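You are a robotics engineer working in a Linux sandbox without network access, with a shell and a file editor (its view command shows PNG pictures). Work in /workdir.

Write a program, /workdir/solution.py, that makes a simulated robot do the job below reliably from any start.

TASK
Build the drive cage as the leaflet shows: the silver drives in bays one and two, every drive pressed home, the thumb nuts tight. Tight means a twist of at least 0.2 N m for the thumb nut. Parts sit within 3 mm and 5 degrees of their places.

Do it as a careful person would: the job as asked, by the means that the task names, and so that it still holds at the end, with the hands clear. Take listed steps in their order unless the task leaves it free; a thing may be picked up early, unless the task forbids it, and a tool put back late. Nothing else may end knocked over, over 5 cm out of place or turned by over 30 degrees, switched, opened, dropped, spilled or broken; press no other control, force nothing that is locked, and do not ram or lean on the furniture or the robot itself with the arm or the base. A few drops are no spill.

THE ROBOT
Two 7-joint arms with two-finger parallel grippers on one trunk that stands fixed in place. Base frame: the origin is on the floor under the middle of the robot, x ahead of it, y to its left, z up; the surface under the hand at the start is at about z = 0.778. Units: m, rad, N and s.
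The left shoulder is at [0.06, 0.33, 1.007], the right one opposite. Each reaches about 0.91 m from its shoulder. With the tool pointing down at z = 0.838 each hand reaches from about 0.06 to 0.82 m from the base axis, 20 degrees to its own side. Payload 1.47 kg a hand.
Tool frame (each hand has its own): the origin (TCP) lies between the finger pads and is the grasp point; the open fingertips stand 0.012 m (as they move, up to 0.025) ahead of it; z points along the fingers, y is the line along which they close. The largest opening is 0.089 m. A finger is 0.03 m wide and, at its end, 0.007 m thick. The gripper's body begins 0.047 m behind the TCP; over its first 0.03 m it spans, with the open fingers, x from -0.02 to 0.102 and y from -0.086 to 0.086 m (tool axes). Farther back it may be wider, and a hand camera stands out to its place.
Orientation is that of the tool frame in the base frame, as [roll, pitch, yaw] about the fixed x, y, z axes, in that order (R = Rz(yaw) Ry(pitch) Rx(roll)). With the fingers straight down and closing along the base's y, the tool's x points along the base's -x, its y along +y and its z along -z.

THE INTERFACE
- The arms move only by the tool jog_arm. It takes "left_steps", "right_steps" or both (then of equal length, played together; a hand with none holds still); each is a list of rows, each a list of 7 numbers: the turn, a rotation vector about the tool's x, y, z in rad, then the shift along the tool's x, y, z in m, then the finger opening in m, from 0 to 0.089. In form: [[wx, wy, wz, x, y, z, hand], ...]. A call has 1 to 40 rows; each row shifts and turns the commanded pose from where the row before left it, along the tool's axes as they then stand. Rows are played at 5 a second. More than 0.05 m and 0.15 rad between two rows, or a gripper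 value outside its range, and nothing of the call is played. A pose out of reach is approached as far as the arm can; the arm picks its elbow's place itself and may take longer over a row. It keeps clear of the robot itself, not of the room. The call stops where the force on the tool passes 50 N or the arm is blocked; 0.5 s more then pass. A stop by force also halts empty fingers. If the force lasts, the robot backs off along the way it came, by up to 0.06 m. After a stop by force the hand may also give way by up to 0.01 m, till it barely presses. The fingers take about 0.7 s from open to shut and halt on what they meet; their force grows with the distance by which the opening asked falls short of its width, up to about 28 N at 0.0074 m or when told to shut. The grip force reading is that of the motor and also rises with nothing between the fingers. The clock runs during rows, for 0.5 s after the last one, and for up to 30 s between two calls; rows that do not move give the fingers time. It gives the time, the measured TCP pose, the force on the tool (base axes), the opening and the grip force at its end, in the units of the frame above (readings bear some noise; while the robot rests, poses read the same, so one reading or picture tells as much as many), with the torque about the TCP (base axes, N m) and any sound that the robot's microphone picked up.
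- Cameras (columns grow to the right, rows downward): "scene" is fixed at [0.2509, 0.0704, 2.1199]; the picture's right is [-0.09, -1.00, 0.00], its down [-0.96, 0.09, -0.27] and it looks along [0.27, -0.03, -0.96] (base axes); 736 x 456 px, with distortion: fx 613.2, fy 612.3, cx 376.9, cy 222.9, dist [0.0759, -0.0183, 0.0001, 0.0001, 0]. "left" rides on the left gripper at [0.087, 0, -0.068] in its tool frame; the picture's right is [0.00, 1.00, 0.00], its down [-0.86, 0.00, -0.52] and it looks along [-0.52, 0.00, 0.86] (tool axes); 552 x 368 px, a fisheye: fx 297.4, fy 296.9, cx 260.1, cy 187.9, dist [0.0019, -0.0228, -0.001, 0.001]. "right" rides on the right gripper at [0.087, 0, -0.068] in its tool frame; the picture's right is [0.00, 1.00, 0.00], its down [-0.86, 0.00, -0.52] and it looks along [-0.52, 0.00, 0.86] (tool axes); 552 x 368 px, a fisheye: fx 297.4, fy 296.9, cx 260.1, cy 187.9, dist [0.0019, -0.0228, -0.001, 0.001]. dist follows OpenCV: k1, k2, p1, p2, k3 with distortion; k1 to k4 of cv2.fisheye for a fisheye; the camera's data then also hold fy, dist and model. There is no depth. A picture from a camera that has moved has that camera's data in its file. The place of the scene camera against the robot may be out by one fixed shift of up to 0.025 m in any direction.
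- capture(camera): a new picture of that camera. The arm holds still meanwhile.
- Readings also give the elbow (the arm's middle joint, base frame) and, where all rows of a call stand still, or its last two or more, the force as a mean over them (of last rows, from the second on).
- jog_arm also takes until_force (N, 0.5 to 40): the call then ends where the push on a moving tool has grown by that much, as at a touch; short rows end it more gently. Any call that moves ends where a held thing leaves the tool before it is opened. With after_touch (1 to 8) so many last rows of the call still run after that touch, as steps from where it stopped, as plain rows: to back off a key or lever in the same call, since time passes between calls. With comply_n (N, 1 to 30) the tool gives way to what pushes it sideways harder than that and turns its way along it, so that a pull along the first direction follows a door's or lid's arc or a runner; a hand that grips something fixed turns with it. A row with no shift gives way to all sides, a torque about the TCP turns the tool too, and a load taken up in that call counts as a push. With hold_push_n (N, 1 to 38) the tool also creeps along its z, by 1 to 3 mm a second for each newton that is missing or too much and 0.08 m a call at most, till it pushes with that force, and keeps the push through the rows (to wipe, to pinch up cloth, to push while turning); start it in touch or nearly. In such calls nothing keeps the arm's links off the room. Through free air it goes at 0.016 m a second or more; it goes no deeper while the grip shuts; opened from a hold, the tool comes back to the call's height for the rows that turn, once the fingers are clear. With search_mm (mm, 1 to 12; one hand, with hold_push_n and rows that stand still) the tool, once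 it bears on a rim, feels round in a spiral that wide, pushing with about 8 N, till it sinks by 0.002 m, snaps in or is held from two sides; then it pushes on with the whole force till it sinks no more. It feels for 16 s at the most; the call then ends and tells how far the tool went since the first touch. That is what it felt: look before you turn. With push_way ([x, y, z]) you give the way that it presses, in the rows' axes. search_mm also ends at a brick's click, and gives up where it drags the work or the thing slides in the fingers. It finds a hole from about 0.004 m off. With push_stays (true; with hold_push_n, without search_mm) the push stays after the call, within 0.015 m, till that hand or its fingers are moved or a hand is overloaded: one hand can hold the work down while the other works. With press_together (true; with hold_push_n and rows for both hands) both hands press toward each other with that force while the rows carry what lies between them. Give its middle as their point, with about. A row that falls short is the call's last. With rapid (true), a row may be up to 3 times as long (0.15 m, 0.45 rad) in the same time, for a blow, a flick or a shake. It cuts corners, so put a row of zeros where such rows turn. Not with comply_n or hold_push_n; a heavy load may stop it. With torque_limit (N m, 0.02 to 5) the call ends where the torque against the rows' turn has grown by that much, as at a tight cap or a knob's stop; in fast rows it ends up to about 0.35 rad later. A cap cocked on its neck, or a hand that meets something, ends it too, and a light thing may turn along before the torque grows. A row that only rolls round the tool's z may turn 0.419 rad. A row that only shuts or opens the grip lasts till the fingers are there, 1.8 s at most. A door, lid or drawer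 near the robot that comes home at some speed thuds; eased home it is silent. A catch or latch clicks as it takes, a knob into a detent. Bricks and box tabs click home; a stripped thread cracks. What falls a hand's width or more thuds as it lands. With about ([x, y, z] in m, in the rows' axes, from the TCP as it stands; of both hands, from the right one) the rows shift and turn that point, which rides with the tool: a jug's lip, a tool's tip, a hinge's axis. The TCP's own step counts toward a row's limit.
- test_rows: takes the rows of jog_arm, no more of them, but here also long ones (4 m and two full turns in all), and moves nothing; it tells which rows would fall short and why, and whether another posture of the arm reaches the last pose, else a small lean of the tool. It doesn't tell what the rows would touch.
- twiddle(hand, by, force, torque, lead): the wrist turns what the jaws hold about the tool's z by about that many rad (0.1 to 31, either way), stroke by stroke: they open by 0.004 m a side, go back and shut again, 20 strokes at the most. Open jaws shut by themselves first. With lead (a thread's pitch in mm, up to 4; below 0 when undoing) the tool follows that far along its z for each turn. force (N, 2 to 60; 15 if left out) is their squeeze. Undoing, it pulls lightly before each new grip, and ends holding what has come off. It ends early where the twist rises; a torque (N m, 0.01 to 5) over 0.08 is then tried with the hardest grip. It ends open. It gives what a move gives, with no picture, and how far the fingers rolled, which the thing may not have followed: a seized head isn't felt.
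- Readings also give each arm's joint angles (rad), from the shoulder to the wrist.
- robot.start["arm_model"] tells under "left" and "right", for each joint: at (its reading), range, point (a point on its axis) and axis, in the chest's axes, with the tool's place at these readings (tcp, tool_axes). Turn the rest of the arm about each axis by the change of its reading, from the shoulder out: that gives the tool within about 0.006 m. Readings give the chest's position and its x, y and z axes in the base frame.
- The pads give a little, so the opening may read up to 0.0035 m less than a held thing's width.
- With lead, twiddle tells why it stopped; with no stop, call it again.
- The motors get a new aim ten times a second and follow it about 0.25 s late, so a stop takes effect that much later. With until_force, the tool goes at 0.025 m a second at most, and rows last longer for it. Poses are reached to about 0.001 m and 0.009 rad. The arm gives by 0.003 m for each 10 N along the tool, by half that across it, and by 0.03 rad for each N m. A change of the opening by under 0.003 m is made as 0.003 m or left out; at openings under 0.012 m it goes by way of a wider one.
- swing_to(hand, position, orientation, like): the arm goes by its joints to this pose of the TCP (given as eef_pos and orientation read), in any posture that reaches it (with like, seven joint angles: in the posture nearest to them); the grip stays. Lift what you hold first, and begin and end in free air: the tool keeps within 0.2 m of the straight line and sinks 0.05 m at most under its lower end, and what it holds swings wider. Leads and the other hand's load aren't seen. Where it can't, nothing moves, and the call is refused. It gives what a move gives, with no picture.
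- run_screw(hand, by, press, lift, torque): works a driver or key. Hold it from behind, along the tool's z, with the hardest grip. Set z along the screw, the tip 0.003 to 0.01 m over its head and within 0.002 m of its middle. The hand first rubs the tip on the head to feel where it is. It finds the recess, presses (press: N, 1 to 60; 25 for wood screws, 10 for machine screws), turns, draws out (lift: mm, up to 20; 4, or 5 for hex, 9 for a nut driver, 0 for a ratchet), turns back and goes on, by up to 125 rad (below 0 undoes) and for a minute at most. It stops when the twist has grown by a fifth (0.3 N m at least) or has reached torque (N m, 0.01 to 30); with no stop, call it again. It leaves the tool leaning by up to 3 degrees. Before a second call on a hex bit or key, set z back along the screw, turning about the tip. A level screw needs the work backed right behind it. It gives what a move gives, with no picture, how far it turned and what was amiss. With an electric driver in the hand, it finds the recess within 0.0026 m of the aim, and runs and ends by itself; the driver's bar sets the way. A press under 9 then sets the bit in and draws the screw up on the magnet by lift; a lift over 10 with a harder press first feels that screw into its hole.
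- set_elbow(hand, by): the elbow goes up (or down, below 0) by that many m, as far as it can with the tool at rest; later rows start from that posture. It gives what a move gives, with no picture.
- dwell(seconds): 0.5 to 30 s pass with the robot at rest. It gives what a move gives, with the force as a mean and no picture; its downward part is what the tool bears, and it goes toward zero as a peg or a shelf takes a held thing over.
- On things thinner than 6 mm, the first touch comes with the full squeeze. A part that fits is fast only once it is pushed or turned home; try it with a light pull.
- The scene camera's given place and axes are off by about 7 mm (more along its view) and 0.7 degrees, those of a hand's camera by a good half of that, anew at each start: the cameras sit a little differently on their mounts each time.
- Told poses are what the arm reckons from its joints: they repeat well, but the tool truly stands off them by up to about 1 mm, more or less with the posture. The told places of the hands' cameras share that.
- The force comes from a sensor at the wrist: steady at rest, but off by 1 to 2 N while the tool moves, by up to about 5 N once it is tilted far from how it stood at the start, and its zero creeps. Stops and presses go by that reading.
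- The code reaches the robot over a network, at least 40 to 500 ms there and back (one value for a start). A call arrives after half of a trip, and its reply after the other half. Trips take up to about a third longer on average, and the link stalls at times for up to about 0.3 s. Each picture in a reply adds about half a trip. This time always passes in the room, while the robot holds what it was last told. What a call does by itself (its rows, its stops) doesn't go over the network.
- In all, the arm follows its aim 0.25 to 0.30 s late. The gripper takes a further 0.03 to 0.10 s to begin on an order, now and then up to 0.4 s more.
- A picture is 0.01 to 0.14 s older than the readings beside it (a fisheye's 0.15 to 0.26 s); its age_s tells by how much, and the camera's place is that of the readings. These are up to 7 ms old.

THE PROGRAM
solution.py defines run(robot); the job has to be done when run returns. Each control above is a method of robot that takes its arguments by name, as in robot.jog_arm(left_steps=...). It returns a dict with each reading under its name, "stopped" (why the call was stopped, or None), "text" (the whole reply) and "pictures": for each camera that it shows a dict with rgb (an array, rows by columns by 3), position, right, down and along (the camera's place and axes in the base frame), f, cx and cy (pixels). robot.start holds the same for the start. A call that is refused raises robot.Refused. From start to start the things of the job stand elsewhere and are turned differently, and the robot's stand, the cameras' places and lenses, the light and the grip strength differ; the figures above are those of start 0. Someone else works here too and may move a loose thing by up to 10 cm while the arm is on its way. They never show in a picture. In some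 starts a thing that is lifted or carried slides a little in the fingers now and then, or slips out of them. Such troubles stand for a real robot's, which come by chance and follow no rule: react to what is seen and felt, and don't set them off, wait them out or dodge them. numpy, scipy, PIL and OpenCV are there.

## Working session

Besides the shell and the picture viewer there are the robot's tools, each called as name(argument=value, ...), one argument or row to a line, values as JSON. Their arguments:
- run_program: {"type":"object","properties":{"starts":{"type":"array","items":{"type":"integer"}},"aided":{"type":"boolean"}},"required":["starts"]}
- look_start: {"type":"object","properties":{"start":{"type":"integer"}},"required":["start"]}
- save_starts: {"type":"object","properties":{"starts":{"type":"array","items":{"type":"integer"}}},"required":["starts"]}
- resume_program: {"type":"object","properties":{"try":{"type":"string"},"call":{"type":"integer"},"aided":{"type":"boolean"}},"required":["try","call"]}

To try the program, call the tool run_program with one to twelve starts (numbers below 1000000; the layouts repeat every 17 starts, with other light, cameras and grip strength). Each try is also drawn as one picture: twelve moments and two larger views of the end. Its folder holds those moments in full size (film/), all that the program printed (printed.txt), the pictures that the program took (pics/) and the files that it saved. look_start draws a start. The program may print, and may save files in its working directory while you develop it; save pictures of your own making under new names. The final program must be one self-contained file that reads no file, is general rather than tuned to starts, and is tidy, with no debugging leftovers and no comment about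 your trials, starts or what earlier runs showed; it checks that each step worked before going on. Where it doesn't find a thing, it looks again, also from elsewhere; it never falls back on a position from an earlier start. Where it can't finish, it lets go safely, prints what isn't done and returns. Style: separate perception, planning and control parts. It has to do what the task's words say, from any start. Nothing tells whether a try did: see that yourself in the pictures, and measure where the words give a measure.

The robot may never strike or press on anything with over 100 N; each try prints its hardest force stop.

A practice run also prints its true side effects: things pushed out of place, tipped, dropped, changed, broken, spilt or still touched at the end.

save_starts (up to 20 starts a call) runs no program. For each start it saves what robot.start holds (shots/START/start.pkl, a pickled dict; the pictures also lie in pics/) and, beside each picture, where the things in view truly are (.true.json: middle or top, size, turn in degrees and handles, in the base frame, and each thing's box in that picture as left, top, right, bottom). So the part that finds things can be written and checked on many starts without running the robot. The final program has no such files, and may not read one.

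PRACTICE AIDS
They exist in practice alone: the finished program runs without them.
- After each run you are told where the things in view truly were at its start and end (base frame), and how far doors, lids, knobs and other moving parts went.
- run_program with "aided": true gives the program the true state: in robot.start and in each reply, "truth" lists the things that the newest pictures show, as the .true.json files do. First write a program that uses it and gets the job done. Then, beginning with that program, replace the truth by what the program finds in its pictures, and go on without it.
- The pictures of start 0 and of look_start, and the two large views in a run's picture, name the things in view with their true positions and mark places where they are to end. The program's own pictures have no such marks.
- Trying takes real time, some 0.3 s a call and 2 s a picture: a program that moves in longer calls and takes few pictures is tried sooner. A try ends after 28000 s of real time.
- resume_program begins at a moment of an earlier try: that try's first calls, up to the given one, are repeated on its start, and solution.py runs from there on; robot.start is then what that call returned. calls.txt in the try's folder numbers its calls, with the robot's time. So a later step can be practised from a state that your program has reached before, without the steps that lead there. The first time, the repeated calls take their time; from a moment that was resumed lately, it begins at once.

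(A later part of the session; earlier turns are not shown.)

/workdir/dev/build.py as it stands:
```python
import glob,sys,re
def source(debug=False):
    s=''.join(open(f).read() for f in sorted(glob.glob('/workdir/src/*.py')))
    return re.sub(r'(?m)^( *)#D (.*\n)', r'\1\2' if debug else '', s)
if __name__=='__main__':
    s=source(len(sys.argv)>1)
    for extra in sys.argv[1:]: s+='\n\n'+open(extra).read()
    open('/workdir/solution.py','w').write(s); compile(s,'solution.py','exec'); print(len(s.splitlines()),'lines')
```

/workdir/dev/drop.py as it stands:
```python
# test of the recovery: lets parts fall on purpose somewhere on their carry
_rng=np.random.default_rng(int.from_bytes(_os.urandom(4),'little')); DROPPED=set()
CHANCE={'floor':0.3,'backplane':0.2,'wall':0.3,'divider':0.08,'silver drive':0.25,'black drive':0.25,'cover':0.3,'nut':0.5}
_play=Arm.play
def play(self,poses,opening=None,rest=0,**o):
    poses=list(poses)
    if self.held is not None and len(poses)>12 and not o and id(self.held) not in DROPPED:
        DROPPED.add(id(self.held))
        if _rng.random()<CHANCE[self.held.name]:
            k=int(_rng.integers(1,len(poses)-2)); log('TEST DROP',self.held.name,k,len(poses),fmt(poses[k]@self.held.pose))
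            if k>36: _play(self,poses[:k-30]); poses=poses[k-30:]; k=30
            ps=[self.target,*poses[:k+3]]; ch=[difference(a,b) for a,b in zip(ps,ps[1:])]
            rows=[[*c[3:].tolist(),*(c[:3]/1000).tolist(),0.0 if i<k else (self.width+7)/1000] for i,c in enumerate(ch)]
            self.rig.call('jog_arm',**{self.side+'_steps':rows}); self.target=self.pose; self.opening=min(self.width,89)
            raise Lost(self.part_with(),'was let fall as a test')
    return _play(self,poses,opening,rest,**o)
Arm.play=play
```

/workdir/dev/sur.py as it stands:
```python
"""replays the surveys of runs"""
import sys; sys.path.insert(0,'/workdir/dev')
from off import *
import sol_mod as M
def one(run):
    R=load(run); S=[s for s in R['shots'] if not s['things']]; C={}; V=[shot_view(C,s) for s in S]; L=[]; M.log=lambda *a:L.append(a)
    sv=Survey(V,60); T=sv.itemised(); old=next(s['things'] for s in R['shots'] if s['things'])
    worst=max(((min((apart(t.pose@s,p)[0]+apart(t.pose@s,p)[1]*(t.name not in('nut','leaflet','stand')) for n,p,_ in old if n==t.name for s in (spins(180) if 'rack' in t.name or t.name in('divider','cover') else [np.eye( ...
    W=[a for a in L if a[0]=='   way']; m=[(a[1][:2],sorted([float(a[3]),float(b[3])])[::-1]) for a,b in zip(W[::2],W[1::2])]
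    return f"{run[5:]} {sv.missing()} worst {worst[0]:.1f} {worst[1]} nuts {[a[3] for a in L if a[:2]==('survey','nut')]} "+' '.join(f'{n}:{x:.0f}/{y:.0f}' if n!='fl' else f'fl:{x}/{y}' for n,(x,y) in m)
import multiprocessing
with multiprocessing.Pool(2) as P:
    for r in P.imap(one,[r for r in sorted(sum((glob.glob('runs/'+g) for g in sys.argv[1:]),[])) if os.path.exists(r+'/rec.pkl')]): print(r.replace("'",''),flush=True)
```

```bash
        if not touched or abs(height) > 2.8:
            raise Lost(part, "does not sit at its height")

    def screw_down(self, nut, seat):
        """Runs a nut down its rod stroke by stroke, tightens it, and looks that it sits on the cover."""
        grip = KINDS["nut"].grip
        arm, over = self.planner.upright(apply(self.scene.cage.pose @ seat, 53 * Z), 36, nut)
        self.motion.go_home(arm.other)
        self.motion.move(arm, over, 36)
        if arm.play(creep(over, raised(over, -25), 4), until_force=5):
            raise Lost(nut, "is in the fingers' way")
        for _ in range(14):
            arm.roll(-2.2, 34)
            arm.play([], 0, rest=1)
            #D log('  stroke',arm.width,arm.force)
            if abs(arm.width - grip.width) > 3:
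                raise Lost(nut, "is not between the fingers")
            if arm.roll(2.2, 0, torque_limit=0.12):
                break
            arm.play([], 34, rest=1)
        tight = arm.twiddle(by=5, lead=0.8, torque=NUT_TORQUE)
        arm.play([], 36, rest=1)
        self.motion.withdraw(arm)
        self.scene.find_in_guides([arm.look()], nut, seat)
        #D log('  nut','tight' if tight else 'LOOSE')
        if not tight:
            raise Trouble("the nut is not tight")


# ----------------------------------------------------------------------------
# The job: the leaflet's steps, in order
# ----------------------------------------------------------------------------

class Builder:
    TRIES = 12

    def __init__(self, robot):
        self.arms = list(Rig(robot).arms.values())
        self.room = Room(self.arms)
        self.motion = Motion(self.room)
        self.lookout, self.handler, self.steps = Lookout(self.motion), None, list(LEAFLET)

    def build(self):
        scene = self.room.scene = self.lookout.survey()
        self.handler = Handler(self.motion)
        fitter = Fitter(self.handler)
        self.persist(self.handler.set_floor)
        while self.steps:
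            name, seat = self.steps[0]
            part = min(scene.named(name), key=lambda part: apart(part.pose, scene.cage.pose)[0])
            self.persist(functools.partial(fitter.fit, part, seat), part, seat)
            del self.steps[0]

    def persist(self, step, part=None, seat=None):
        """Tries a step again after trouble.

        What was lost is looked for first, and a part that has twice come to nothing in the hand is laid aside.
        """
        lost, setbacks = None, 0
        for _ in range(self.TRIES):
            try:
                if lost is not None:
                    self.lookout.look_for(lost, seat if lost is part else None)
                    lost = None
                for arm in self.arms:
                    if arm.held is not None and setbacks > 1:
                        arm.slide = arm.LONG_SLIDE
                        self.handler.lay_aside(arm)
                return step()
            except Trouble as trouble:
                #D log('TROUBLE',trouble)
                print(f"Trying again: {trouble}.")
                setbacks = setbacks + 1 if any(arm.held for arm in self.arms) else 0
                if isinstance(trouble, Lost) and trouble.thing.holder is None:
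                    lost = trouble.thing
        raise Trouble("no further try is left")

    def retire(self):
        """Sets down whatever is still held, on the bare table if it can, and takes the hands clear."""
        for arm in self.arms:
            with contextlib.suppress(Trouble):
                if arm.held is not None:
                    self.handler.lay_aside(arm)
            with contextlib.suppress(Trouble):
                if arm.held is not None:
                    arm.play(creep(arm.target, at_height(arm.target, 10), 4), until_force=5)
                    self.handler.let_go(arm)
        for arm in self.arms:
            with contextlib.suppress(Trouble):
                self.motion.rise(arm)
                self.motion.go_home(arm)


def run(robot):
    builder = Builder(robot)
    try:
        builder.build()
        print("The cage is built, with its drives pressed home and its nuts tight.")
    except Exception as error:
        #D import traceback; log('GAVE UP',traceback.format_exc())
        left = Counter(name for name, _ in builder.steps)
        print(f"Stopping: {error}. Not fitted: " + ", ".join(f"{name} ({count})" for name, count in left.items()) + ".")
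    builder.retire()
E
sed -i '/#D if 0: pass/d' src/80_job.py
cat >> src/60_control.py <<'E'


class Motion:
    """Moves the hands about the room."""

    def __init__(self, room):
        self.room = room

    def straighten(self, arm):
        """Brings an elbow that has strayed back upright, with the tool staying where it is."""
        if arm.kinematics.stray(arm.joints) > 0.6 and self.room.can_straighten(arm):
            #D log('  straighten',arm.side,arm.joints)
            with contextlib.suppress(Trouble):
                arm.swing(arm.target)
        if arm.kinematics.stray(arm.joints) > 1.3:
            #D log('  elbow',arm.side,'%.1f'%arm.kinematics.stray(arm.joints),arm.joints)
            arm.raise_elbow()

    def go(self, arm, goal, opening):
        """Takes a free way to the goal, and tells whether there is one."""
        if is_near(arm.target, goal, 0.5, 0.3) and opening == arm.opening:
            return True
        #D t0=_time.time()
        route = self.room.route(arm, goal, opening)
        if route is None:
            #D log('  no way',arm.side,fmt(goal))
            return False
        #D n=len(route)
        while route:
            self.straighten(arm)
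            stretch = arm.kinematics.upright_stretch(arm.joints, route)
            route = route[len(stretch):]
            if arm.play(stretch, opening, rest=0 if route else 3):
                raise Trouble(f"the {arm.side} arm was stopped on its way")
        #D log('  move',arm.side,fmt(goal),n,'rows %.1fs'%(_time.time()-t0),'err %.1f'%apart(goal,arm.pose)[0],arm.joints)
        return True

    def reach(self, arm, goal, opening):
        """The same, but the other arm goes home if it is in the way."""
        other = arm.other
        return self.go(arm, goal, opening) or (other.held is None and self.go(other, other.home, other.opening)
                                               and self.go(arm, goal, opening))

    def move(self, arm, goal, opening=None):
        if not self.reach(arm, goal, arm.opening if opening is None else opening):
            raise Trouble(f"the {arm.side} hand finds no free way")

    def go_home(self, arm):
        self.move(arm, arm.home)

    def rise(self, arm):
        """Goes straight up till the hand and what it holds are clear. Tells why it stopped, if it did."""
        return arm.play(creep(arm.target, self.room.clear_above(arm), 5), until_force=20)

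    def withdraw(self, arm):
        """Draws the empty fingers back along their length till they are clear."""
        arm.play(glide(arm.target, self.room.clear_behind(arm), 15), rest=3)
E
cat > /tmp/e.py <<'E'
import sys; sys.path.insert(0,'/workdir/dev')
from ed import *
sub('00','import contextlib\n','import contextlib\nimport functools\n')
sub('00','''def yaw_of(pose):''','''def is_near(first, second, distance, degrees):
    return bool((np.array(apart(first, second)) < (distance, degrees)).all())


def yaw_of(pose):''')
sub('00','''def at_height(pose, height):''','''def lean_of(tool):
    """How far the fingers are from pointing straight down."""
    return 180 - tilt_of(tool)


def at_height(pose, height):''')
sub('00','''# ----------------------------------------------------------------------------
# Geometry''','''def by_cost(options):
    """The choices in pairs of a cost and a choice, the cheapest first."""
    return [choice for _, choice in sorted(options, key=lambda option: option[0])]


def cheapest(options):
    return next(iter(by_cost(options)), None)


# ----------------------------------------------------------------------------
# Geometry''')
sub(10,'''NUT_STANCES = [shift(), shift(z=14) @ turn(X, 180)] + [shift(z=12.6) @ spin @ turn(X, 90) @ shift(z=-9) for spin in spins(12)]''','''NUT_STANCES = [shift(), shift(z=14) @ turn(X, 180),
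               *[shift(z=12.6) @ spin @ turn(X, 90) @ shift(z=-9) for spin in spins(12)]]''')
sub(10,'''ROD_TOP = 130.0
''','''ROD_TOP = 130.0
NUT_TORQUE = 0.28
''')
sub(20,'''            total[border - i:border - i + size[0], border - j:border - j + size[1]] += (form @ self.layer(k)).reshape(size)
''','''            total[border - i:, border - j:][:size[0], :size[1]] += (form @ self.layer(k)).reshape(size)
''')
sub(20,'''ranked.append((scores[i, j], shift''','''ranked.append((-scores[i, j], shift''')
sub(20,'''        for _, pose in sorted(ranked, key=lambda entry: -entry[0]):
            if not any((np.array(apart(pose, other)) < (8, 13)).all() for other in given):''','''        for pose in by_cost(ranked):
            if not any(is_near(pose, other, 8, 13) for other in given):''')
sub(20,'''def best_fit(views, thing, poses, others, freedom=FLAT, doubt=3):
    """Refines the thing from each of the poses, and gives the best supported result with its support."""
''','''def best_fit(views, thing, poses, others, freedom=FLAT, doubt=3, allowed=lambda pose: True):
    """Refines the thing from each of the poses, and gives the best supported result with its support."""
''')
sub(20,'''        if thing.holder or trial.hull().corners()[..., 2].min() > -4:''','''        if (thing.holder or trial.hull().corners()[..., 2].min() > -4) and allowed(trial.pose):''')
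sub(30,'''        finds = [best_fit(self.views, self.thing, [pose], self.others, freedom, doubt) for pose in poses]
        return max((find for find in finds if self.is_possible(find[0])), key=lambda find: find[1], default=(self.thing.pose, 0.0))
''','''        return best_fit(self.views, self.thing, poses, self.others, freedom, doubt, self.is_possible)
''')
sub(30,'''"""Whether the thing would rest on something, and reach into another only as the hints do, in slots or guides."""''','''"""Whether the thing would rest on something, and reach into nothing but a hinted slot or guide."""''')
sub(30,'''"""Of poses with the same outline, the one that is borne out best; one like the expected has the benefit of doubt."""''','''"""Of poses with the same outline, the one borne out best; one like the expected has the benefit of doubt."""''')
sub(30,'''        self.fingers = [calibrate_on_fingers([view for view in views if view.camera is camera], opening) for camera in cameras]
''','''        hands = [calibrate_on_fingers([view for view in views if view.camera is camera], opening) for camera in cameras]
''')
sub(30,'for fingers in self.fingers}','for fingers in hands}')
sub(30,'''        for name in self.missing(names):
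            if name in RACKS:
                shape, poses = filled_rack(name), spins(5, 180)
            elif name == "leaflet":
                shape, poses = leaflet_shape(), [turn(Z, yaw) for yaw in range(-130, -49, 2)]
            else:
                shape = KINDS[name].shape
                poses = {"nut": spins(360), "backplane": [shift(z=10) @ spin for spin in spins(5)]}.get(name, spins(4, 180))
''','''        for name in self.missing(names):
            shape, poses = self.as_laid_out(name)
''')
sub(30,'''    def search(self, names, needed):''','''    @staticmethod
    def as_laid_out(name):
        """A thing's shape before the work begins, and the ways in which it may stand then."""
        if name in RACKS:
            return filled_rack(name), spins(5, 180)
        if name == "leaflet":
            return leaflet_shape(), [turn(Z, yaw) for yaw in range(-130, -49, 2)]
        if name == "backplane":
            return KINDS[name].shape, [raised(spin, 10) for spin in spins(5)]
        return KINDS[name].shape, spins(360) if name == "nut" else spins(4, 180)

    def search(self, names, needed):''')
sub(30,'''            thing.pose = search.settled(right_way_round(views, thing, self.ways_round(thing, pose), others, FREE, expected))
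''','''            pose = right_way_round(views, thing, self.ways_round(thing, pose), others, FREE, expected)
            thing.pose = search.settled(pose)
''')
sub(30,'''            slews = [shift(x) @ turn(Y, angle) @ slide for slide in slides for x in (0, -6, 6) for angle in (0, -8, 8, -16, 16)]
''','''            slews = [shift(x) @ turn(Y, angle) @ slide
                     for slide, x, angle in itertools.product(slides, (0, -6, 6), (0, -8, 8, -16, 16))]
''')
sub(30,'''        return [self.cage.pose @ raised(seat, height) for height in np.arange(0, KINDS[part.name].engaged - seat[2, 3] + 3, 5)]
''','''        heights = np.arange(seat[2, 3], KINDS[part.name].engaged + 3, 5)
        return [self.cage.pose @ at_height(seat, height) for height in heights]
''')
sub(30,'''        return (part.holder is None and np.hypot(*relative[:2, 3]) < 3 and seat[2, 3] + relative[2, 3] < kind.engaged + 1
                and (tilt_of(relative) < 8 if part.name == "nut" else turned < 4))
''','''        straight = tilt_of(relative) < 8 if part.name == "nut" else turned < 4
        return (part.holder is None and straight and np.hypot(*relative[:2, 3]) < 3
                and seat[2, 3] + relative[2, 3] < kind.engaged + 1)
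''')
sub(40,'''            self.checked[key] = self.joints(start) is not None and self.joints(end) is not None and self.has_room(start, end)
''','''            reached = self.joints(start) is not None and self.joints(end) is not None
            self.checked[key] = reached and self.has_room(start, end)
''')
swap(40,'def aim(camera','class Space','')
sub(40,'''    def stray(self, joints):''','''    def strain(self, *postures):
        """How awkward it is to go through these joint angles."""
        turning = np.abs(np.diff([joints[6] for joints in postures])).sum()
        return (4 * max(0.5 - min(map(self.ease, postures)), 0) + 0.15 * turning
                + sum(0.1 * abs(joints[6]) + 2 * max(joints[0], 0) for joints in postures))

    def stray(self, joints):''')
sub(60,'''    def read(self, reply):
        value = lambda name: np.array(reply[f"{self.side}_{name}"], float)
''','''    @property
    def other(self):
        return self.rig.arms["right" if self.side == "left" else "left"]

    def read(self, reply):
        def value(name):
            return np.array(reply[f"{self.side}_{name}"], float)

''')
sub(60,'''        self.force = value("wrist_force")
''','''        #D self.force = value("wrist_force")
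''')
sub(50,'''            pose, space = tool_pose(point, heading), Space(arm.kinematics, hand_boxes(opening), self.room.obstacles(part), 1)
            joints = space.admits(pose, raised(pose, 40))
''','''            pose = tool_pose(point, heading)
            joints = Space(arm.kinematics, hand, obstacles, 1.0).admits(pose, raised(pose, 40))
''')
sub(50,'''reached most easily."""
        options = []
''','''reached most easily."""
        hand, obstacles, options = hand_boxes(opening), self.room.obstacles(part), []
''')
sub(50,'''        return by_cost(option for option in zip(map(cost, sites), sites) if option[0] < cost(floor.pose) - 70)
''','''        limit = cost(floor.pose) - 70
        return by_cost(option for option in zip(map(cost, sites), sites) if option[0] < limit)
''')
sub(50,'''"""The grips, each with a cost, that put the fingertips at that pose on one box of a shape; none if it is no hold."""''','''"""The grips, each with a cost, that have the fingertips at that pose on one box of a shape, if they hold it."""''')
E
python3 /tmp/e.py; python3 dev/build.py;  awk 'length>120{print FILENAME":"FNR": "$0}' src/*.py | grep -v '#D' | cut -c1-220
python3 - <<'E'
s=open('/workdir/dev/dry.py').read()
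s=s.replace("B.scene=B.planner.scene=Scene(things or saved_things(run))","B.scene=B.room.scene=Scene(things or saved_things(run)); B.handler=Handler(B.motion); B.fitter=Fitter(B.handler); B.planner=B.handler.planner")
s=s.replace("    grasp=Builder.grasp\n    def tk(part,pick): B.expect=pick.grip.width; grasp(B,part,pick)","    def tk(h,part,pick): B.expect=pick.grip.width; _grasp(h,part,pick)").replace("B.grasp=tk","Handler.grasp=tk")
s=s.replace("def pr(part,seat):\n        try: Builder.press(B,part,seat)","def pr(f,part,seat):\n        try: _press(f,part,seat)").replace("B.press=pr; B.survey=lambda:0","Fitter.press=pr; B.lookout.survey=lambda:B.scene; B.fit=B.fitter.fit")
s=s.replace("class Fake:","_grasp,_press=Handler.grasp,Fitter.press\nclass Fake:")
open('/workdir/dev/dry.py','w').write(s)
s=open('/workdir/dev/dry2.py').read()
s=s.replace("sc.cage.pose=B.planner.site()","sc.cage.pose=(B.planner.better_sites()+[sc.cage.pose])[0]")
open('/workdir/dev/dry2.py','w').write(s)
s=open('/workdir/dev/h.py').read()
s=s.replace("B.scene=B.planner.scene=sc","B.scene=B.room.scene=B.planner.scene=B.handler.scene=B.fitter.scene=sc")
open('/workdir/dev/h.py','w').write(s)
s=open('/workdir/dev/rec.py').read()
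s=s.replace("B.scene and [","B.room.scene and [").replace("B.scene.things","B.room.scene.things").replace("B.scene and list(getattr(B.scene,","B.room.scene and list(getattr(B.room.scene,").replace("BUILDER[-1].scene","BUILDER[-1].room.scene")
open('/workdir/dev/rec.py','w').write(s)
E
(timeout 550 python3 dev/dry.py 'range(0,17,2)' > /tmp/d1.txt 2>&1 &  timeout 550 python3 dev/dry.py 'range(1,17,2)' > /tmp/d2.txt 2>&1; wait); cat /tmp/d1.txt /tmp/d2.txt | cut -c1-220
```

```text
2407 lines
0 ok stray 1.0 wall 103 fold 2.72 swings 58 elbows 0 33 s cpu 1040 s robot ['(420.0,90.0,0.'] lrrlllllllllllrllrr []
2 ok stray 1.0 wall 30 fold 2.95 swings 84 elbows 0 33 s cpu 1077 s robot ['(330.0,135.0,0'] lrrlllllllllllrllrr []
4 ok stray 1.1 wall 44 fold 2.84 swings 73 elbows 0 34 s cpu 1069 s robot ['(360.0,15.0,0.'] lrrlllllllllllrllrr []
6 ok stray 1.0 wall 67 fold 2.79 swings 56 elbows 0 31 s cpu 1014 s robot ['(420.0,45.0,0.'] lrrlllllllllllrlrrr []
8 ok stray 1.4 wall 90 fold 2.94 swings 75 elbows 0 34 s cpu 1046 s robot ['(330.0,30.0,0.'] lrrllllllllllllrrrr []
10 ok stray 1.0 wall 86 fold 2.76 swings 70 elbows 0 30 s cpu 1052 s robot ['(360.0,30.0,0.'] lrrlllllllllllrlrrr []
14 ok stray 1.1 wall 65 fold 2.86 swings 59 elbows 0 30 s cpu 1042 s robot ['(360.0,30.0,0.'] rrrlllllllllllrrrrr []
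1 ok stray 1.0 wall 90 fold 2.85 swings 56 elbows 0 32 s cpu 955 s robot [] lrrlllllllllllrrlrr []
3 ok stray 1.3 wall 175 fold 2.87 swings 45 elbows 0 35 s cpu 993 s robot ['(420.0,0.0,0.0'] rrrlllllllllllrrrrr []
5 ok stray 1.0 wall 17 fold 2.93 swings 86 elbows 0 36 s cpu 1098 s robot ['(360.0,135.0,0'] lrrllllllllllllllrr []
7 ok stray 1.0 wall 82 fold 2.82 swings 83 elbows 0 31 s cpu 1113 s robot ['(330.0,180.0,0'] lrrllllllllllllllrr []
9 ok stray 1.3 wall 66 fold 2.81 swings 36 elbows 0 30 s cpu 960 s robot ['(465.0,15.0,0.'] lrrlllllllllllrlrrr []
11 ok stray 1.1 wall 137 fold 2.92 swings 69 elbows 0 33 s cpu 1031 s robot ['(330.0,0.0,0.0'] rrrlllllllllllrrrrr []
13 ok stray 1.0 wall 89 fold 2.72 swings 45 elbows 0 29 s cpu 964 s robot ['(420.0,-15.0,0'] lrrlllllllllllrlrrr []
```

```bash
cd /workdir; timeout 280 python3 dev/sur.py '040_start1' '040_start2' 2>&1 | tail -12 | cut -c1-200; timeout 250 python3 dev/loc.py other 040_start6 2>&1 | cut -c1-170; python3 dev/build.py dev/rec.py dev/drop.py
```

```text
040_start1 [] worst 0.0 silver drive nuts [0.74, 0.69, 0.67, 0.66] wa:371/183 wa:296/63 bl:209/59 bl:240/119 bl:170/55 bl:106/36 bl:137/45 fl:2.7/1.0 ba:621/416
040_start2 [] worst 0.0 silver drive nuts [0.73, 0.72, 0.71, 0.70] wa:327/111 wa:318/6 bl:217/99 bl:219/93 bl:141/42 bl:118/24 bl:109/56 fl:4.3/0.9 ba:588/383
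040_6 137 wall 12 0.47 | 0.13 0.47 0.45 0.45 0.45 [538. -53.] [537. -63.  55.] y-71 t0 (array([-0., -0.,  0.]), -71.0, 0) 63s
040_6 492 black drive 11 0.53 | 0.53 [615. 295.] [613. 296.  57.] y-90 t5 (array([-1.,  0.,  0.]), -90.0, 5) 5s
040_6 538 black drive 11 0.57 | 0.57 [489. 278.] [612. 296.  57.] y-90 t5 (array([0., 0., 0.]), -90.0, 5) 4s
2501 lines
```

run_program(
  starts=[100,101,102,105,107,109,111,113,115,121],
  aided=true,
)

```text
start 100: the program ran to its end; ended at 2727 s after 1071 calls; force stops 0; side effects: none; picture: runs/041_start100/film.png
truly, at the start (base frame, m): cage floor middle [0.537, 0.009, 0.843], turned 44.0 degrees; backplane middle [0.699, 0.002, 0.793], turned -93.0 degrees; grooved wall middle [0.654, -0.195, 0.837], turned -90.0 degrees; grooved wall middle [0.706, -0.195, 0.837], turned 90.0 degrees; divider middle [0.54, 0.335, 0.822], turned -90.0 degrees; divider middle [0.54, 0.299, 0.822], turned -90.0 degrees; divider middle [0.54, 0.263, 0.822], turned -90.0 degrees; divider middle [0.54, 0.227, 0.822], turned -90.0 degrees; divider middle [0.54, 0.191, 0.822], turned -90.0 degrees; divider middle [0.54, 0.155, 0.822], turned -90.0 degrees; cage cover middle [0.554, -0.186, 0.792], turned -88.0 degrees; flash drive middle [0.665, 0.199, 0.832], turned -90.0 degrees; flash drive middle [0.665, 0.337, 0.832], turned -90.0 degrees; disk drive middle [0.665, 0.153, 0.832], turned -90.0 degrees; disk drive middle [0.665, 0.245, 0.832], turned -90.0 degrees; disk drive middle [0.665, 0.291, 0.832], turned -90.0 degrees
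truly, at the end (base frame, m): cage floor middle [0.359, 0.027, 0.843], turned -90.0 degrees; backplane middle [0.36, 0.026, 0.793], turned -89.0 degrees; grooved wall middle [0.402, 0.027, 0.839], turned 90.0 degrees; grooved wall middle [0.317, 0.026, 0.839], turned -90.0 degrees; divider middle [0.36, -0.024, 0.838], turned -90.0 degrees; divider middle [0.359, 0.076, 0.838], turned -89.0 degrees; cage cover middle [0.359, 0.026, 0.908], turned -90.0 degrees; flash drive middle [0.359, 0.066, 0.843], turned -90.0 degrees; flash drive middle [0.359, 0.046, 0.843], turned -90.0 degrees; disk drive middle [0.36, 0.026, 0.843], turned -89.0 degrees; disk drive middle [0.36, 0.006, 0.843], turned -90.0 degrees; disk drive middle [0.36, -0.014, 0.843], turned -89.0 degrees; thumb nut middle [0.317, 0.093, 0.904], turned 59.0 degrees; thumb nut middle [0.318, -0.039, 0.904], turned -47.0 degrees; thumb nut middle [0.402, -0.039, 0.904], turned -63.0 degrees; thumb nut middle [0.401, 0.093, 0.904], turned -100.0 degrees
Trying again: the black drive was let fall as a test.
Trying again: the nut was let fall as a test.
Trying again: the nut was let fall as a test.
Trying again: the nut was let fall as a test.
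The cage is built, with its drives pressed home and its nuts tight.

start 101: the program ran to its end; ended at 2395 s after 1014 calls; force stops 0; side effects: none; picture: runs/041_start101/film.png
truly, at the start (base frame, m): cage floor middle [0.507, 0.015, 0.843], turned -46.0 degrees; backplane middle [0.754, 0.006, 0.793], turned -82.0 degrees; grooved wall middle [0.704, -0.195, 0.837], turned -90.0 degrees; grooved wall middle [0.756, -0.195, 0.837], turned 90.0 degrees; divider middle [0.59, 0.335, 0.822], turned -90.0 degrees; divider middle [0.59, 0.299, 0.822], turned -90.0 degrees; divider middle [0.59, 0.263, 0.822], turned -90.0 degrees; divider middle [0.59, 0.227, 0.822], turned -90.0 degrees; divider middle [0.59, 0.191, 0.822], turned -90.0 degrees; divider middle [0.59, 0.155, 0.822], turned -90.0 degrees; cage cover middle [0.573, -0.213, 0.792], turned -97.0 degrees; flash drive middle [0.715, 0.199, 0.832], turned -90.0 degrees; flash drive middle [0.715, 0.337, 0.832], turned -90.0 degrees; disk drive middle [0.715, 0.153, 0.832], turned -90.0 degrees; disk drive middle [0.715, 0.245, 0.832], turned -90.0 degrees; disk drive middle [0.715, 0.291, 0.832], turned -90.0 degrees
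truly, at the end (base frame, m): cage floor middle [0.468, 0.0, 0.843], turned -90.0 degrees; backplane middle [0.469, 0.0, 0.793], turned -90.0 degrees; grooved wall middle [0.511, 0.001, 0.839], turned 90.0 degrees; grooved wall middle [0.426, 0.001, 0.839], turned -90.0 degrees; divider middle [0.469, -0.049, 0.838], turned -90.0 degrees; divider middle [0.469, 0.051, 0.838], turned -90.0 degrees; cage cover middle [0.469, 0.001, 0.908], turned -90.0 degrees; flash drive middle [0.469, 0.04, 0.843], turned -90.0 degrees; flash drive middle [0.469, 0.02, 0.843], turned -90.0 degrees; disk drive middle [0.469, 0.0, 0.843], turned -90.0 degrees; disk drive middle [0.469, -0.02, 0.843], turned -90.0 degrees; disk drive middle [0.468, -0.04, 0.843], turned -90.0 degrees; thumb nut middle [0.511, -0.066, 0.904], turned -10.0 degrees; thumb nut middle [0.426, 0.066, 0.904], turned 114.0 degrees; thumb nut middle [0.51, 0.066, 0.904], turned 7.0 degrees; thumb nut middle [0.427, -0.066, 0.904], turned -160.0 degrees
Trying again: the black drive was let fall as a test.
Trying again: the nut was let fall as a test.
Trying again: jog_arm was refused: row 1 steps farther than a row can; nothing moved.
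Trying again: the nut was let fall as a test.
The cage is built, with its drives pressed home and its nuts tight.

start 102: the program ran to its end; ended at 2680 s after 1074 calls; force stops 0; side effects: none; picture: runs/041_start102/film.png
truly, at the start (base frame, m): cage floor middle [0.62, 0.027, 0.843], turned 172.0 degrees; backplane middle [0.755, 0.01, 0.793], turned -90.0 degrees; grooved wall middle [0.704, -0.195, 0.837], turned -90.0 degrees; grooved wall middle [0.756, -0.195, 0.837], turned 90.0 degrees; divider middle [0.59, 0.335, 0.822], turned -90.0 degrees; divider middle [0.59, 0.299, 0.822], turned -90.0 degrees; divider middle [0.59, 0.263, 0.822], turned -90.0 degrees; divider middle [0.59, 0.227, 0.822], turned -90.0 degrees; divider middle [0.59, 0.191, 0.822], turned -90.0 degrees; divider middle [0.59, 0.155, 0.822], turned -90.0 degrees; cage cover middle [0.597, -0.173, 0.792], turned -89.0 degrees; flash drive middle [0.715, 0.199, 0.832], turned -90.0 degrees; flash drive middle [0.715, 0.337, 0.832], turned -90.0 degrees; disk drive middle [0.715, 0.153, 0.832], turned -90.0 degrees; disk drive middle [0.715, 0.245, 0.832], turned -90.0 degrees; disk drive middle [0.715, 0.291, 0.832], turned -90.0 degrees
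truly, at the end (base frame, m): cage floor middle [0.421, 0.089, 0.843], turned -90.0 degrees; backplane middle [0.422, 0.089, 0.793], turned -90.0 degrees; grooved wall middle [0.464, 0.089, 0.839], turned 90.0 degrees; grooved wall middle [0.379, 0.09, 0.839], turned -90.0 degrees; divider middle [0.422, 0.039, 0.838], turned -90.0 degrees; divider middle [0.421, 0.14, 0.838], turned -90.0 degrees; cage cover middle [0.422, 0.089, 0.908], turned -90.0 degrees; flash drive middle [0.422, 0.129, 0.843], turned -90.0 degrees; flash drive middle [0.422, 0.109, 0.843], turned -90.0 degrees; disk drive middle [0.422, 0.089, 0.843], turned -90.0 degrees; disk drive middle [0.422, 0.069, 0.843], turned -90.0 degrees; disk drive middle [0.422, 0.049, 0.843], turned -90.0 degrees; thumb nut middle [0.464, 0.155, 0.904], turned 37.0 degrees; thumb nut middle [0.38, 0.155, 0.904], turned 70.0 degrees; thumb nut middle [0.379, 0.023, 0.904], turned 130.0 degrees; thumb nut middle [0.463, 0.023, 0.904], turned -28.0 degrees
Trying again: the backplane was let fall as a test.
Trying again: the black drive was let fall as a test.
Trying again: the cover is not where it was.
Trying again: the nut was let fall as a test.
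Trying again: the nut was let fall as a test.
The cage is built, with its drives pressed home and its nuts tight.

start 105: the program ran to its end; ended at 5334 s after 1768 calls; force stops 0; side effects: none; picture: runs/041_start105/film.png
truly, at the start (base frame, m): cage floor middle [0.612, -0.056, 0.843], turned 91.0 degrees; backplane middle [0.755, -0.04, 0.793], turned -90.0 degrees; grooved wall middle [0.704, -0.245, 0.837], turned -90.0 degrees; grooved wall middle [0.756, -0.245, 0.837], turned 90.0 degrees; divider middle [0.59, 0.285, 0.822], turned -90.0 degrees; divider middle [0.59, 0.249, 0.822], turned -90.0 degrees; divider middle [0.59, 0.213, 0.822], turned -90.0 degrees; divider middle [0.59, 0.177, 0.822], turned -90.0 degrees; divider middle [0.59, 0.141, 0.822], turned -90.0 degrees; divider middle [0.59, 0.105, 0.822], turned -90.0 degrees; cage cover middle [0.627, -0.441, 0.792], turned -149.0 degrees; flash drive middle [0.715, 0.149, 0.832], turned -90.0 degrees; flash drive middle [0.715, 0.287, 0.832], turned -90.0 degrees; disk drive middle [0.715, 0.103, 0.832], turned -90.0 degrees; disk drive middle [0.715, 0.195, 0.832], turned -90.0 degrees; disk drive middle [0.715, 0.241, 0.832], turned -90.0 degrees
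truly, at the end (base frame, m): cage floor middle [0.424, -0.001, 0.843], turned -88.0 degrees; backplane middle [0.424, -0.001, 0.793], turned -88.0 degrees; grooved wall middle [0.467, 0.001, 0.839], turned 92.0 degrees; grooved wall middle [0.381, -0.002, 0.839], turned -88.0 degrees; divider middle [0.426, -0.051, 0.838], turned -88.0 degrees; divider middle [0.425, -0.03, 0.838], turned -88.0 degrees; divider middle [0.424, -0.01, 0.838], turned -88.0 degrees; divider middle [0.424, 0.01, 0.838], turned -88.0 degrees; divider middle [0.423, 0.029, 0.838], turned -88.0 degrees; divider middle [0.422, 0.05, 0.838], turned -88.0 degrees; cage cover middle [0.627, -0.441, 0.792], turned -149.0 degrees; flash drive middle [0.423, 0.039, 0.843], turned -88.0 degrees; flash drive middle [0.424, 0.019, 0.843], turned -88.0 degrees; disk drive middle [0.424, -0.001, 0.843], turned -88.0 degrees; disk drive middle [0.425, -0.021, 0.843], turned -88.0 degrees; disk drive middle [0.425, -0.04, 0.848], turned -88.0 degrees
Trying again: the floor was let fall as a test.
Trying again: the backplane slipped out of the right hand.
Trying again: the wall was let fall as a test.
Trying again: the divider was let fall as a test.
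Trying again: the divider had to be put down.
Trying again: jog_arm was refused: row 1 steps farther than a row can; nothing moved.
Trying again: jog_arm was refused: row 1 steps farther than a row can; nothing moved.
Trying again: the black drive was let fall as a test.
Trying again: the black drive was let fall as a test.
Trying again: the black drive had to be put down.
Trying again: the black drive does not sit at its height.
Trying again: the black drive slipped out of the right hand.
Trying again: the black drive seems to lie where neither hand can take it.
Trying again: the black drive seems to lie where neither hand can take it.
Trying again: the black drive seems to lie where neither hand can take it.
Trying again: the black drive seems to lie where neither hand can take it.
Trying again: the black drive seems to lie where neither hand can take it.
Trying again: the black drive seems to lie where neither hand can take it.
Trying again: the black drive seems to lie where neither hand can take it.
Trying again: the black drive seems to lie where neither hand can take it.
Stopping: no further try is left. Not fitted: black drive (1), cover (1), nut (4).

start 107: the program ran to its end; ended at 2266 s after 838 calls; force stops 0; side effects: none; picture: runs/041_start107/film.png
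truly, at the start (base frame, m): cage floor middle [0.446, 0.1, 0.843], turned 171.0 degrees; backplane middle [0.712, 0.097, 0.793], turned -95.0 degrees; grooved wall middle [0.654, -0.095, 0.837], turned -90.0 degrees; grooved wall middle [0.706, -0.095, 0.837], turned 90.0 degrees; divider middle [0.54, 0.435, 0.822], turned -90.0 degrees; divider middle [0.54, 0.399, 0.822], turned -90.0 degrees; divider middle [0.54, 0.363, 0.822], turned -90.0 degrees; divider middle [0.54, 0.327, 0.822], turned -90.0 degrees; divider middle [0.54, 0.291, 0.822], turned -90.0 degrees; divider middle [0.54, 0.255, 0.822], turned -90.0 degrees; cage cover middle [0.472, -0.083, 0.792], turned -98.0 degrees; flash drive middle [0.665, 0.299, 0.832], turned -90.0 degrees; flash drive middle [0.665, 0.437, 0.832], turned -90.0 degrees; disk drive middle [0.665, 0.253, 0.832], turned -90.0 degrees; disk drive middle [0.665, 0.345, 0.832], turned -90.0 degrees; disk drive middle [0.665, 0.391, 0.832], turned -90.0 degrees
truly, at the end (base frame, m): cage floor middle [0.363, 0.134, 0.843], turned -88.0 degrees; backplane middle [0.364, 0.134, 0.793], turned -88.0 degrees; grooved wall middle [0.405, 0.136, 0.839], turned 93.0 degrees; grooved wall middle [0.322, 0.132, 0.839], turned -88.0 degrees; divider middle [0.54, 0.435, 0.822], turned -90.0 degrees; divider middle [0.54, 0.399, 0.822], turned -90.0 degrees; divider middle [0.54, 0.363, 0.822], turned -90.0 degrees; divider middle [0.54, 0.327, 0.822], turned -90.0 degrees; divider middle [0.54, 0.291, 0.822], turned -90.0 degrees; divider middle [0.287, -0.079, 0.779], turned -101.0 degrees; cage cover middle [0.47, -0.085, 0.792], turned -97.0 degrees; flash drive middle [0.665, 0.299, 0.832], turned -90.0 degrees; flash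 drive middle [0.665, 0.437, 0.832], turned -90.0 degrees; disk drive middle [0.665, 0.253, 0.832], turned -90.0 degrees; disk drive middle [0.665, 0.345, 0.832], turned -90.0 degrees; disk drive middle [0.665, 0.391, 0.832], turned -90.0 degrees
Trying again: the floor was let fall as a test.
Trying again: the backplane was let fall as a test.
Trying again: the wall was let fall as a test.
Trying again: the wall was let fall as a test.
Trying again: the wall is not where it was.
Trying again: the wall is not where it was.
Trying again: the wall had to be put down.
Trying again: the right arm was stopped on its way.
Trying again: the divider was let fall as a test.
Trying again: the divider had to be put down.
Trying again: the right arm was stopped on its way.
Trying again: the left hand finds no free way.
Trying again: the left hand finds no free way.
Trying again: there is no room to put the divider down.
Trying again: there is no room to put the divider down.
Trying again: there is no room to put the divider down.
Trying again: there is no room to put the divider down.
Trying again: there is no room to put the divider down.
Trying again: there is no room to put the divider down.
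Trying again: there is no room to put the divider down.
Stopping: no further try is left. Not fitted: divider (6), silver drive (2), black drive (3), cover (1), nut (4).

start 109: the program ran to its end; ended at 2408 s after 1205 calls; force stops 0; side effects: none; picture: runs/041_start109/film.png
truly, at the start (base frame, m): cage floor middle [0.469, 0.056, 0.843], turned 4.0 degrees; backplane middle [0.652, 0.024, 0.793], turned -85.0 degrees; grooved wall middle [0.604, -0.195, 0.837], turned -90.0 degrees; grooved wall middle [0.656, -0.195, 0.837], turned 90.0 degrees; divider middle [0.49, 0.335, 0.822], turned -90.0 degrees; divider middle [0.49, 0.299, 0.822], turned -90.0 degrees; divider middle [0.49, 0.263, 0.822], turned -90.0 degrees; divider middle [0.49, 0.227, 0.822], turned -90.0 degrees; divider middle [0.49, 0.191, 0.822], turned -90.0 degrees; divider middle [0.49, 0.155, 0.822], turned -90.0 degrees; cage cover middle [0.353, -0.216, 0.792], turned 133.0 degrees; flash drive middle [0.615, 0.199, 0.832], turned -90.0 degrees; flash drive middle [0.615, 0.337, 0.832], turned -90.0 degrees; disk drive middle [0.615, 0.153, 0.832], turned -90.0 degrees; disk drive middle [0.615, 0.245, 0.832], turned -90.0 degrees; disk drive middle [0.615, 0.291, 0.832], turned -90.0 degrees
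truly, at the end (base frame, m): cage floor middle [0.331, 0.179, 0.843], turned -91.0 degrees; backplane middle [0.331, 0.179, 0.793], turned -91.0 degrees; grooved wall middle [0.373, 0.179, 0.839], turned 89.0 degrees; grooved wall middle [0.289, 0.181, 0.839], turned -91.0 degrees; divider middle [0.33, 0.129, 0.838], turned -91.0 degrees; cage cover middle [0.331, 0.18, 0.908], turned 89.0 degrees; flash drive middle [0.332, 0.219, 0.843], turned -91.0 degrees; flash drive middle [0.332, 0.199, 0.843], turned -92.0 degrees; disk drive middle [0.331, 0.179, 0.843], turned -91.0 degrees; disk drive middle [0.331, 0.159, 0.843], turned -91.0 degrees; disk drive middle [0.33, 0.139, 0.843], turned -91.0 degrees; thumb nut middle [0.29, 0.246, 0.904], turned -128.0 degrees; thumb nut middle [0.371, 0.112, 0.904], turned 91.0 degrees; thumb nut middle [0.374, 0.244, 0.904], turned 101.0 degrees; thumb nut middle [0.287, 0.114, 0.904], turned -56.0 degrees
Trying again: the backplane was let fall as a test.
Trying again: the divider slipped out of the left hand.
Trying again: the cover was let fall as a test.
The cage is built, with its drives pressed home and its nuts tight.

start 111: the program ran to its end; ended at 2787 s after 1168 calls; force stops 0; side effects: none; picture: runs/041_start111/film.png
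truly, at the start (base frame, m): cage floor middle [0.523, 0.046, 0.843], turned 170.0 degrees; backplane middle [0.662, 0.045, 0.793], turned -88.0 degrees; grooved wall middle [0.604, -0.145, 0.837], turned -90.0 degrees; grooved wall middle [0.656, -0.145, 0.837], turned 90.0 degrees; divider middle [0.49, 0.385, 0.822], turned -90.0 degrees; divider middle [0.49, 0.349, 0.822], turned -90.0 degrees; divider middle [0.49, 0.313, 0.822], turned -90.0 degrees; divider middle [0.49, 0.277, 0.822], turned -90.0 degrees; divider middle [0.49, 0.241, 0.822], turned -90.0 degrees; divider middle [0.49, 0.205, 0.822], turned -90.0 degrees; cage cover middle [0.438, -0.196, 0.792], turned 78.0 degrees; flash drive middle [0.615, 0.249, 0.832], turned -90.0 degrees; flash drive middle [0.615, 0.387, 0.832], turned -90.0 degrees; disk drive middle [0.615, 0.203, 0.832], turned -90.0 degrees; disk drive middle [0.615, 0.295, 0.832], turned -90.0 degrees; disk drive middle [0.615, 0.341, 0.832], turned -90.0 degrees
truly, at the end (base frame, m): cage floor middle [0.463, 0.03, 0.843], turned -92.0 degrees; backplane middle [0.463, 0.03, 0.793], turned -92.0 degrees; grooved wall middle [0.505, 0.029, 0.839], turned 88.0 degrees; grooved wall middle [0.42, 0.031, 0.839], turned -92.0 degrees; divider middle [0.462, -0.02, 0.838], turned -92.0 degrees; cage cover middle [0.463, 0.03, 0.908], turned 88.0 degrees; flash drive middle [0.464, 0.07, 0.843], turned -92.0 degrees; flash drive middle [0.464, 0.05, 0.843], turned -92.0 degrees; disk drive middle [0.463, 0.03, 0.843], turned -92.0 degrees; disk drive middle [0.462, 0.01, 0.843], turned -92.0 degrees; disk drive middle [0.462, -0.01, 0.843], turned -92.0 degrees; thumb nut middle [0.419, -0.034, 0.904], turned 19.0 degrees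; thumb nut middle [0.423, 0.098, 0.904], turned 98.0 degrees; thumb nut middle [0.503, -0.037, 0.904], turned -121.0 degrees; thumb nut middle [0.507, 0.095, 0.904], turned -85.0 degrees
Trying again: the cover was let fall as a test.
Trying again: the nut was missed by the fingers.
Trying again: the nut was let fall as a test.
Trying again: the nut was let fall as a test.
Trying again: the nut slipped out of the right hand.
Trying again: the nut was let fall as a test.
The cage is built, with its drives pressed home and its nuts tight.

start 113: the program ran to its end; ended at 2465 s after 1075 calls; force stops 0; side effects: none; picture: runs/041_start113/film.png
truly, at the start (base frame, m): cage floor middle [0.394, -0.065, 0.843], turned 177.0 degrees; backplane middle [0.656, -0.028, 0.793], turned -74.0 degrees; grooved wall middle [0.604, -0.245, 0.837], turned -90.0 degrees; grooved wall middle [0.656, -0.245, 0.837], turned 90.0 degrees; divider middle [0.49, 0.285, 0.822], turned -90.0 degrees; divider middle [0.49, 0.249, 0.822], turned -90.0 degrees; divider middle [0.49, 0.213, 0.822], turned -90.0 degrees; divider middle [0.49, 0.177, 0.822], turned -90.0 degrees; divider middle [0.49, 0.141, 0.822], turned -90.0 degrees; divider middle [0.49, 0.105, 0.822], turned -90.0 degrees; cage cover middle [0.447, -0.269, 0.792], turned 10.0 degrees; flash drive middle [0.615, 0.149, 0.832], turned -90.0 degrees; flash drive middle [0.615, 0.287, 0.832], turned -90.0 degrees; disk drive middle [0.615, 0.103, 0.832], turned -90.0 degrees; disk drive middle [0.615, 0.195, 0.832], turned -90.0 degrees; disk drive middle [0.615, 0.241, 0.832], turned -90.0 degrees
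truly, at the end (base frame, m): cage floor middle [0.331, 0.001, 0.843], turned -89.0 degrees; backplane middle [0.331, 0.001, 0.793], turned -89.0 degrees; grooved wall middle [0.373, 0.002, 0.839], turned 91.0 degrees; grooved wall middle [0.288, 0.0, 0.839], turned -89.0 degrees; divider middle [0.332, -0.049, 0.838], turned -89.0 degrees; divider middle [0.329, 0.052, 0.838], turned -89.0 degrees; cage cover middle [0.331, 0.002, 0.908], turned 91.0 degrees; flash drive middle [0.33, 0.04, 0.843], turned -88.0 degrees; flash drive middle [0.331, 0.02, 0.843], turned -88.0 degrees; disk drive middle [0.331, 0.001, 0.843], turned -89.0 degrees; disk drive middle [0.332, -0.019, 0.843], turned -89.0 degrees; disk drive middle [0.332, -0.039, 0.843], turned -89.0 degrees; thumb nut middle [0.287, 0.066, 0.904], turned -120.0 degrees; thumb nut middle [0.29, -0.066, 0.904], turned -41.0 degrees; thumb nut middle [0.374, -0.064, 0.904], turned 7.0 degrees; thumb nut middle [0.371, 0.068, 0.904], turned -98.0 degrees
Trying again: the divider was let fall as a test.
Trying again: the silver drive was let fall as a test.
Trying again: the nut was let fall as a test.
Trying again: the nut was let fall as a test.
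The cage is built, with its drives pressed home and its nuts tight.

start 115: the program ran to its end; ended at 3039 s after 1134 calls; force stops 0; side effects: none; picture: runs/041_start115/film.png
truly, at the start (base frame, m): cage floor middle [0.375, -0.051, 0.843], turned -60.0 degrees; backplane middle [0.657, 0.013, 0.793], turned -100.0 degrees; grooved wall middle [0.604, -0.195, 0.837], turned -90.0 degrees; grooved wall middle [0.656, -0.195, 0.837], turned 90.0 degrees; divider middle [0.49, 0.335, 0.822], turned -90.0 degrees; divider middle [0.49, 0.299, 0.822], turned -90.0 degrees; divider middle [0.49, 0.263, 0.822], turned -90.0 degrees; divider middle [0.49, 0.227, 0.822], turned -90.0 degrees; divider middle [0.49, 0.191, 0.822], turned -90.0 degrees; divider middle [0.49, 0.155, 0.822], turned -90.0 degrees; cage cover middle [0.538, -0.474, 0.792], turned -73.0 degrees; flash drive middle [0.615, 0.199, 0.832], turned -90.0 degrees; flash drive middle [0.615, 0.337, 0.832], turned -90.0 degrees; disk drive middle [0.615, 0.153, 0.832], turned -90.0 degrees; disk drive middle [0.615, 0.245, 0.832], turned -90.0 degrees; disk drive middle [0.615, 0.291, 0.832], turned -90.0 degrees
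truly, at the end (base frame, m): cage floor middle [0.423, -0.015, 0.843], turned -91.0 degrees; backplane middle [0.423, -0.015, 0.793], turned -91.0 degrees; grooved wall middle [0.465, -0.015, 0.839], turned 89.0 degrees; grooved wall middle [0.38, -0.014, 0.839], turned -91.0 degrees; divider middle [0.423, -0.064, 0.838], turned -90.0 degrees; divider middle [0.424, 0.036, 0.838], turned -91.0 degrees; cage cover middle [0.423, -0.014, 0.908], turned 89.0 degrees; flash drive middle [0.424, 0.025, 0.843], turned -91.0 degrees; flash drive middle [0.423, 0.005, 0.843], turned -91.0 degrees; disk drive middle [0.423, -0.015, 0.843], turned -90.0 degrees; disk drive middle [0.423, -0.035, 0.843], turned -91.0 degrees; disk drive middle [0.423, -0.055, 0.843], turned -91.0 degrees; thumb nut middle [0.381, 0.051, 0.904], turned 173.0 degrees; thumb nut middle [0.465, 0.051, 0.904], turned 107.0 degrees; thumb nut middle [0.38, -0.081, 0.904], turned -51.0 degrees; thumb nut middle [0.464, -0.081, 0.904], turned -52.0 degrees
Trying again: the backplane was let fall as a test.
Trying again: the divider was let fall as a test.
Trying again: the divider was let fall as a test.
Trying again: the nut was let fall as a test.
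The cage is built, with its drives pressed home and its nuts tight.

start 121: the program ran to its end; ended at 4418 s after 1677 calls; force stops 0; side effects: none; picture: runs/041_start121/film.png
truly, at the start (base frame, m): cage floor middle [0.547, 0.038, 0.843], turned -90.0 degrees; backplane middle [0.662, 0.052, 0.793], turned -87.0 degrees; grooved wall middle [0.604, -0.145, 0.837], turned -90.0 degrees; grooved wall middle [0.656, -0.145, 0.837], turned 90.0 degrees; divider middle [0.49, 0.385, 0.822], turned -90.0 degrees; divider middle [0.49, 0.349, 0.822], turned -90.0 degrees; divider middle [0.49, 0.313, 0.822], turned -90.0 degrees; divider middle [0.49, 0.277, 0.822], turned -90.0 degrees; divider middle [0.49, 0.241, 0.822], turned -90.0 degrees; divider middle [0.49, 0.205, 0.822], turned -90.0 degrees; cage cover middle [0.481, -0.18, 0.792], turned -97.0 degrees; flash drive middle [0.615, 0.249, 0.832], turned -90.0 degrees; flash drive middle [0.615, 0.387, 0.832], turned -90.0 degrees; disk drive middle [0.615, 0.203, 0.832], turned -90.0 degrees; disk drive middle [0.615, 0.295, 0.832], turned -90.0 degrees; disk drive middle [0.615, 0.341, 0.832], turned -90.0 degrees
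truly, at the end (base frame, m): cage floor middle [0.331, 0.135, 0.843], turned -90.0 degrees; backplane middle [0.332, 0.135, 0.793], turned -90.0 degrees; grooved wall middle [0.374, 0.136, 0.839], turned 90.0 degrees; grooved wall middle [0.289, 0.135, 0.839], turned -90.0 degrees; divider middle [0.332, 0.085, 0.838], turned -90.0 degrees; divider middle [0.332, 0.105, 0.838], turned -90.0 degrees; divider middle [0.332, 0.125, 0.838], turned -90.0 degrees; divider middle [0.331, 0.146, 0.838], turned -90.0 degrees; divider middle [0.332, 0.165, 0.838], turned -90.0 degrees; divider middle [0.332, 0.186, 0.838], turned -90.0 degrees; cage cover middle [0.481, -0.18, 0.792], turned -97.0 degrees; flash drive middle [0.331, 0.175, 0.843], turned -90.0 degrees; flash drive middle [0.606, 0.387, 0.834], turned -90.0 degrees; disk drive middle [0.615, 0.203, 0.832], turned -90.0 degrees; disk drive middle [0.615, 0.295, 0.832], turned -90.0 degrees; disk drive middle [0.615, 0.341, 0.832], turned -90.0 degrees
Trying again: the divider was let fall as a test.
Trying again: the divider is not to be seen.
Trying again: jog_arm was refused: row 1 steps farther than a row can; nothing moved.
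Trying again: the right hand finds no free way.
Trying again: the silver drive was let fall as a test.
Trying again: the silver drive is not where it was.
Trying again: the silver drive seems to lie where neither hand can take it.
Trying again: the silver drive seems to lie where neither hand can take it.
Trying again: the silver drive seems to lie where neither hand can take it.
Trying again: the silver drive seems to lie where neither hand can take it.
Trying again: the silver drive seems to lie where neither hand can take it.
Trying again: the silver drive seems to lie where neither hand can take it.
Trying again: the silver drive seems to lie where neither hand can take it.
Trying again: the silver drive seems to lie where neither hand can take it.
Trying again: the silver drive seems to lie where neither hand can take it.
Trying again: the silver drive seems to lie where neither hand can take it.
Stopping: no further try is left. Not fitted: silver drive (1), black drive (3), cover (1), nut (4).
```

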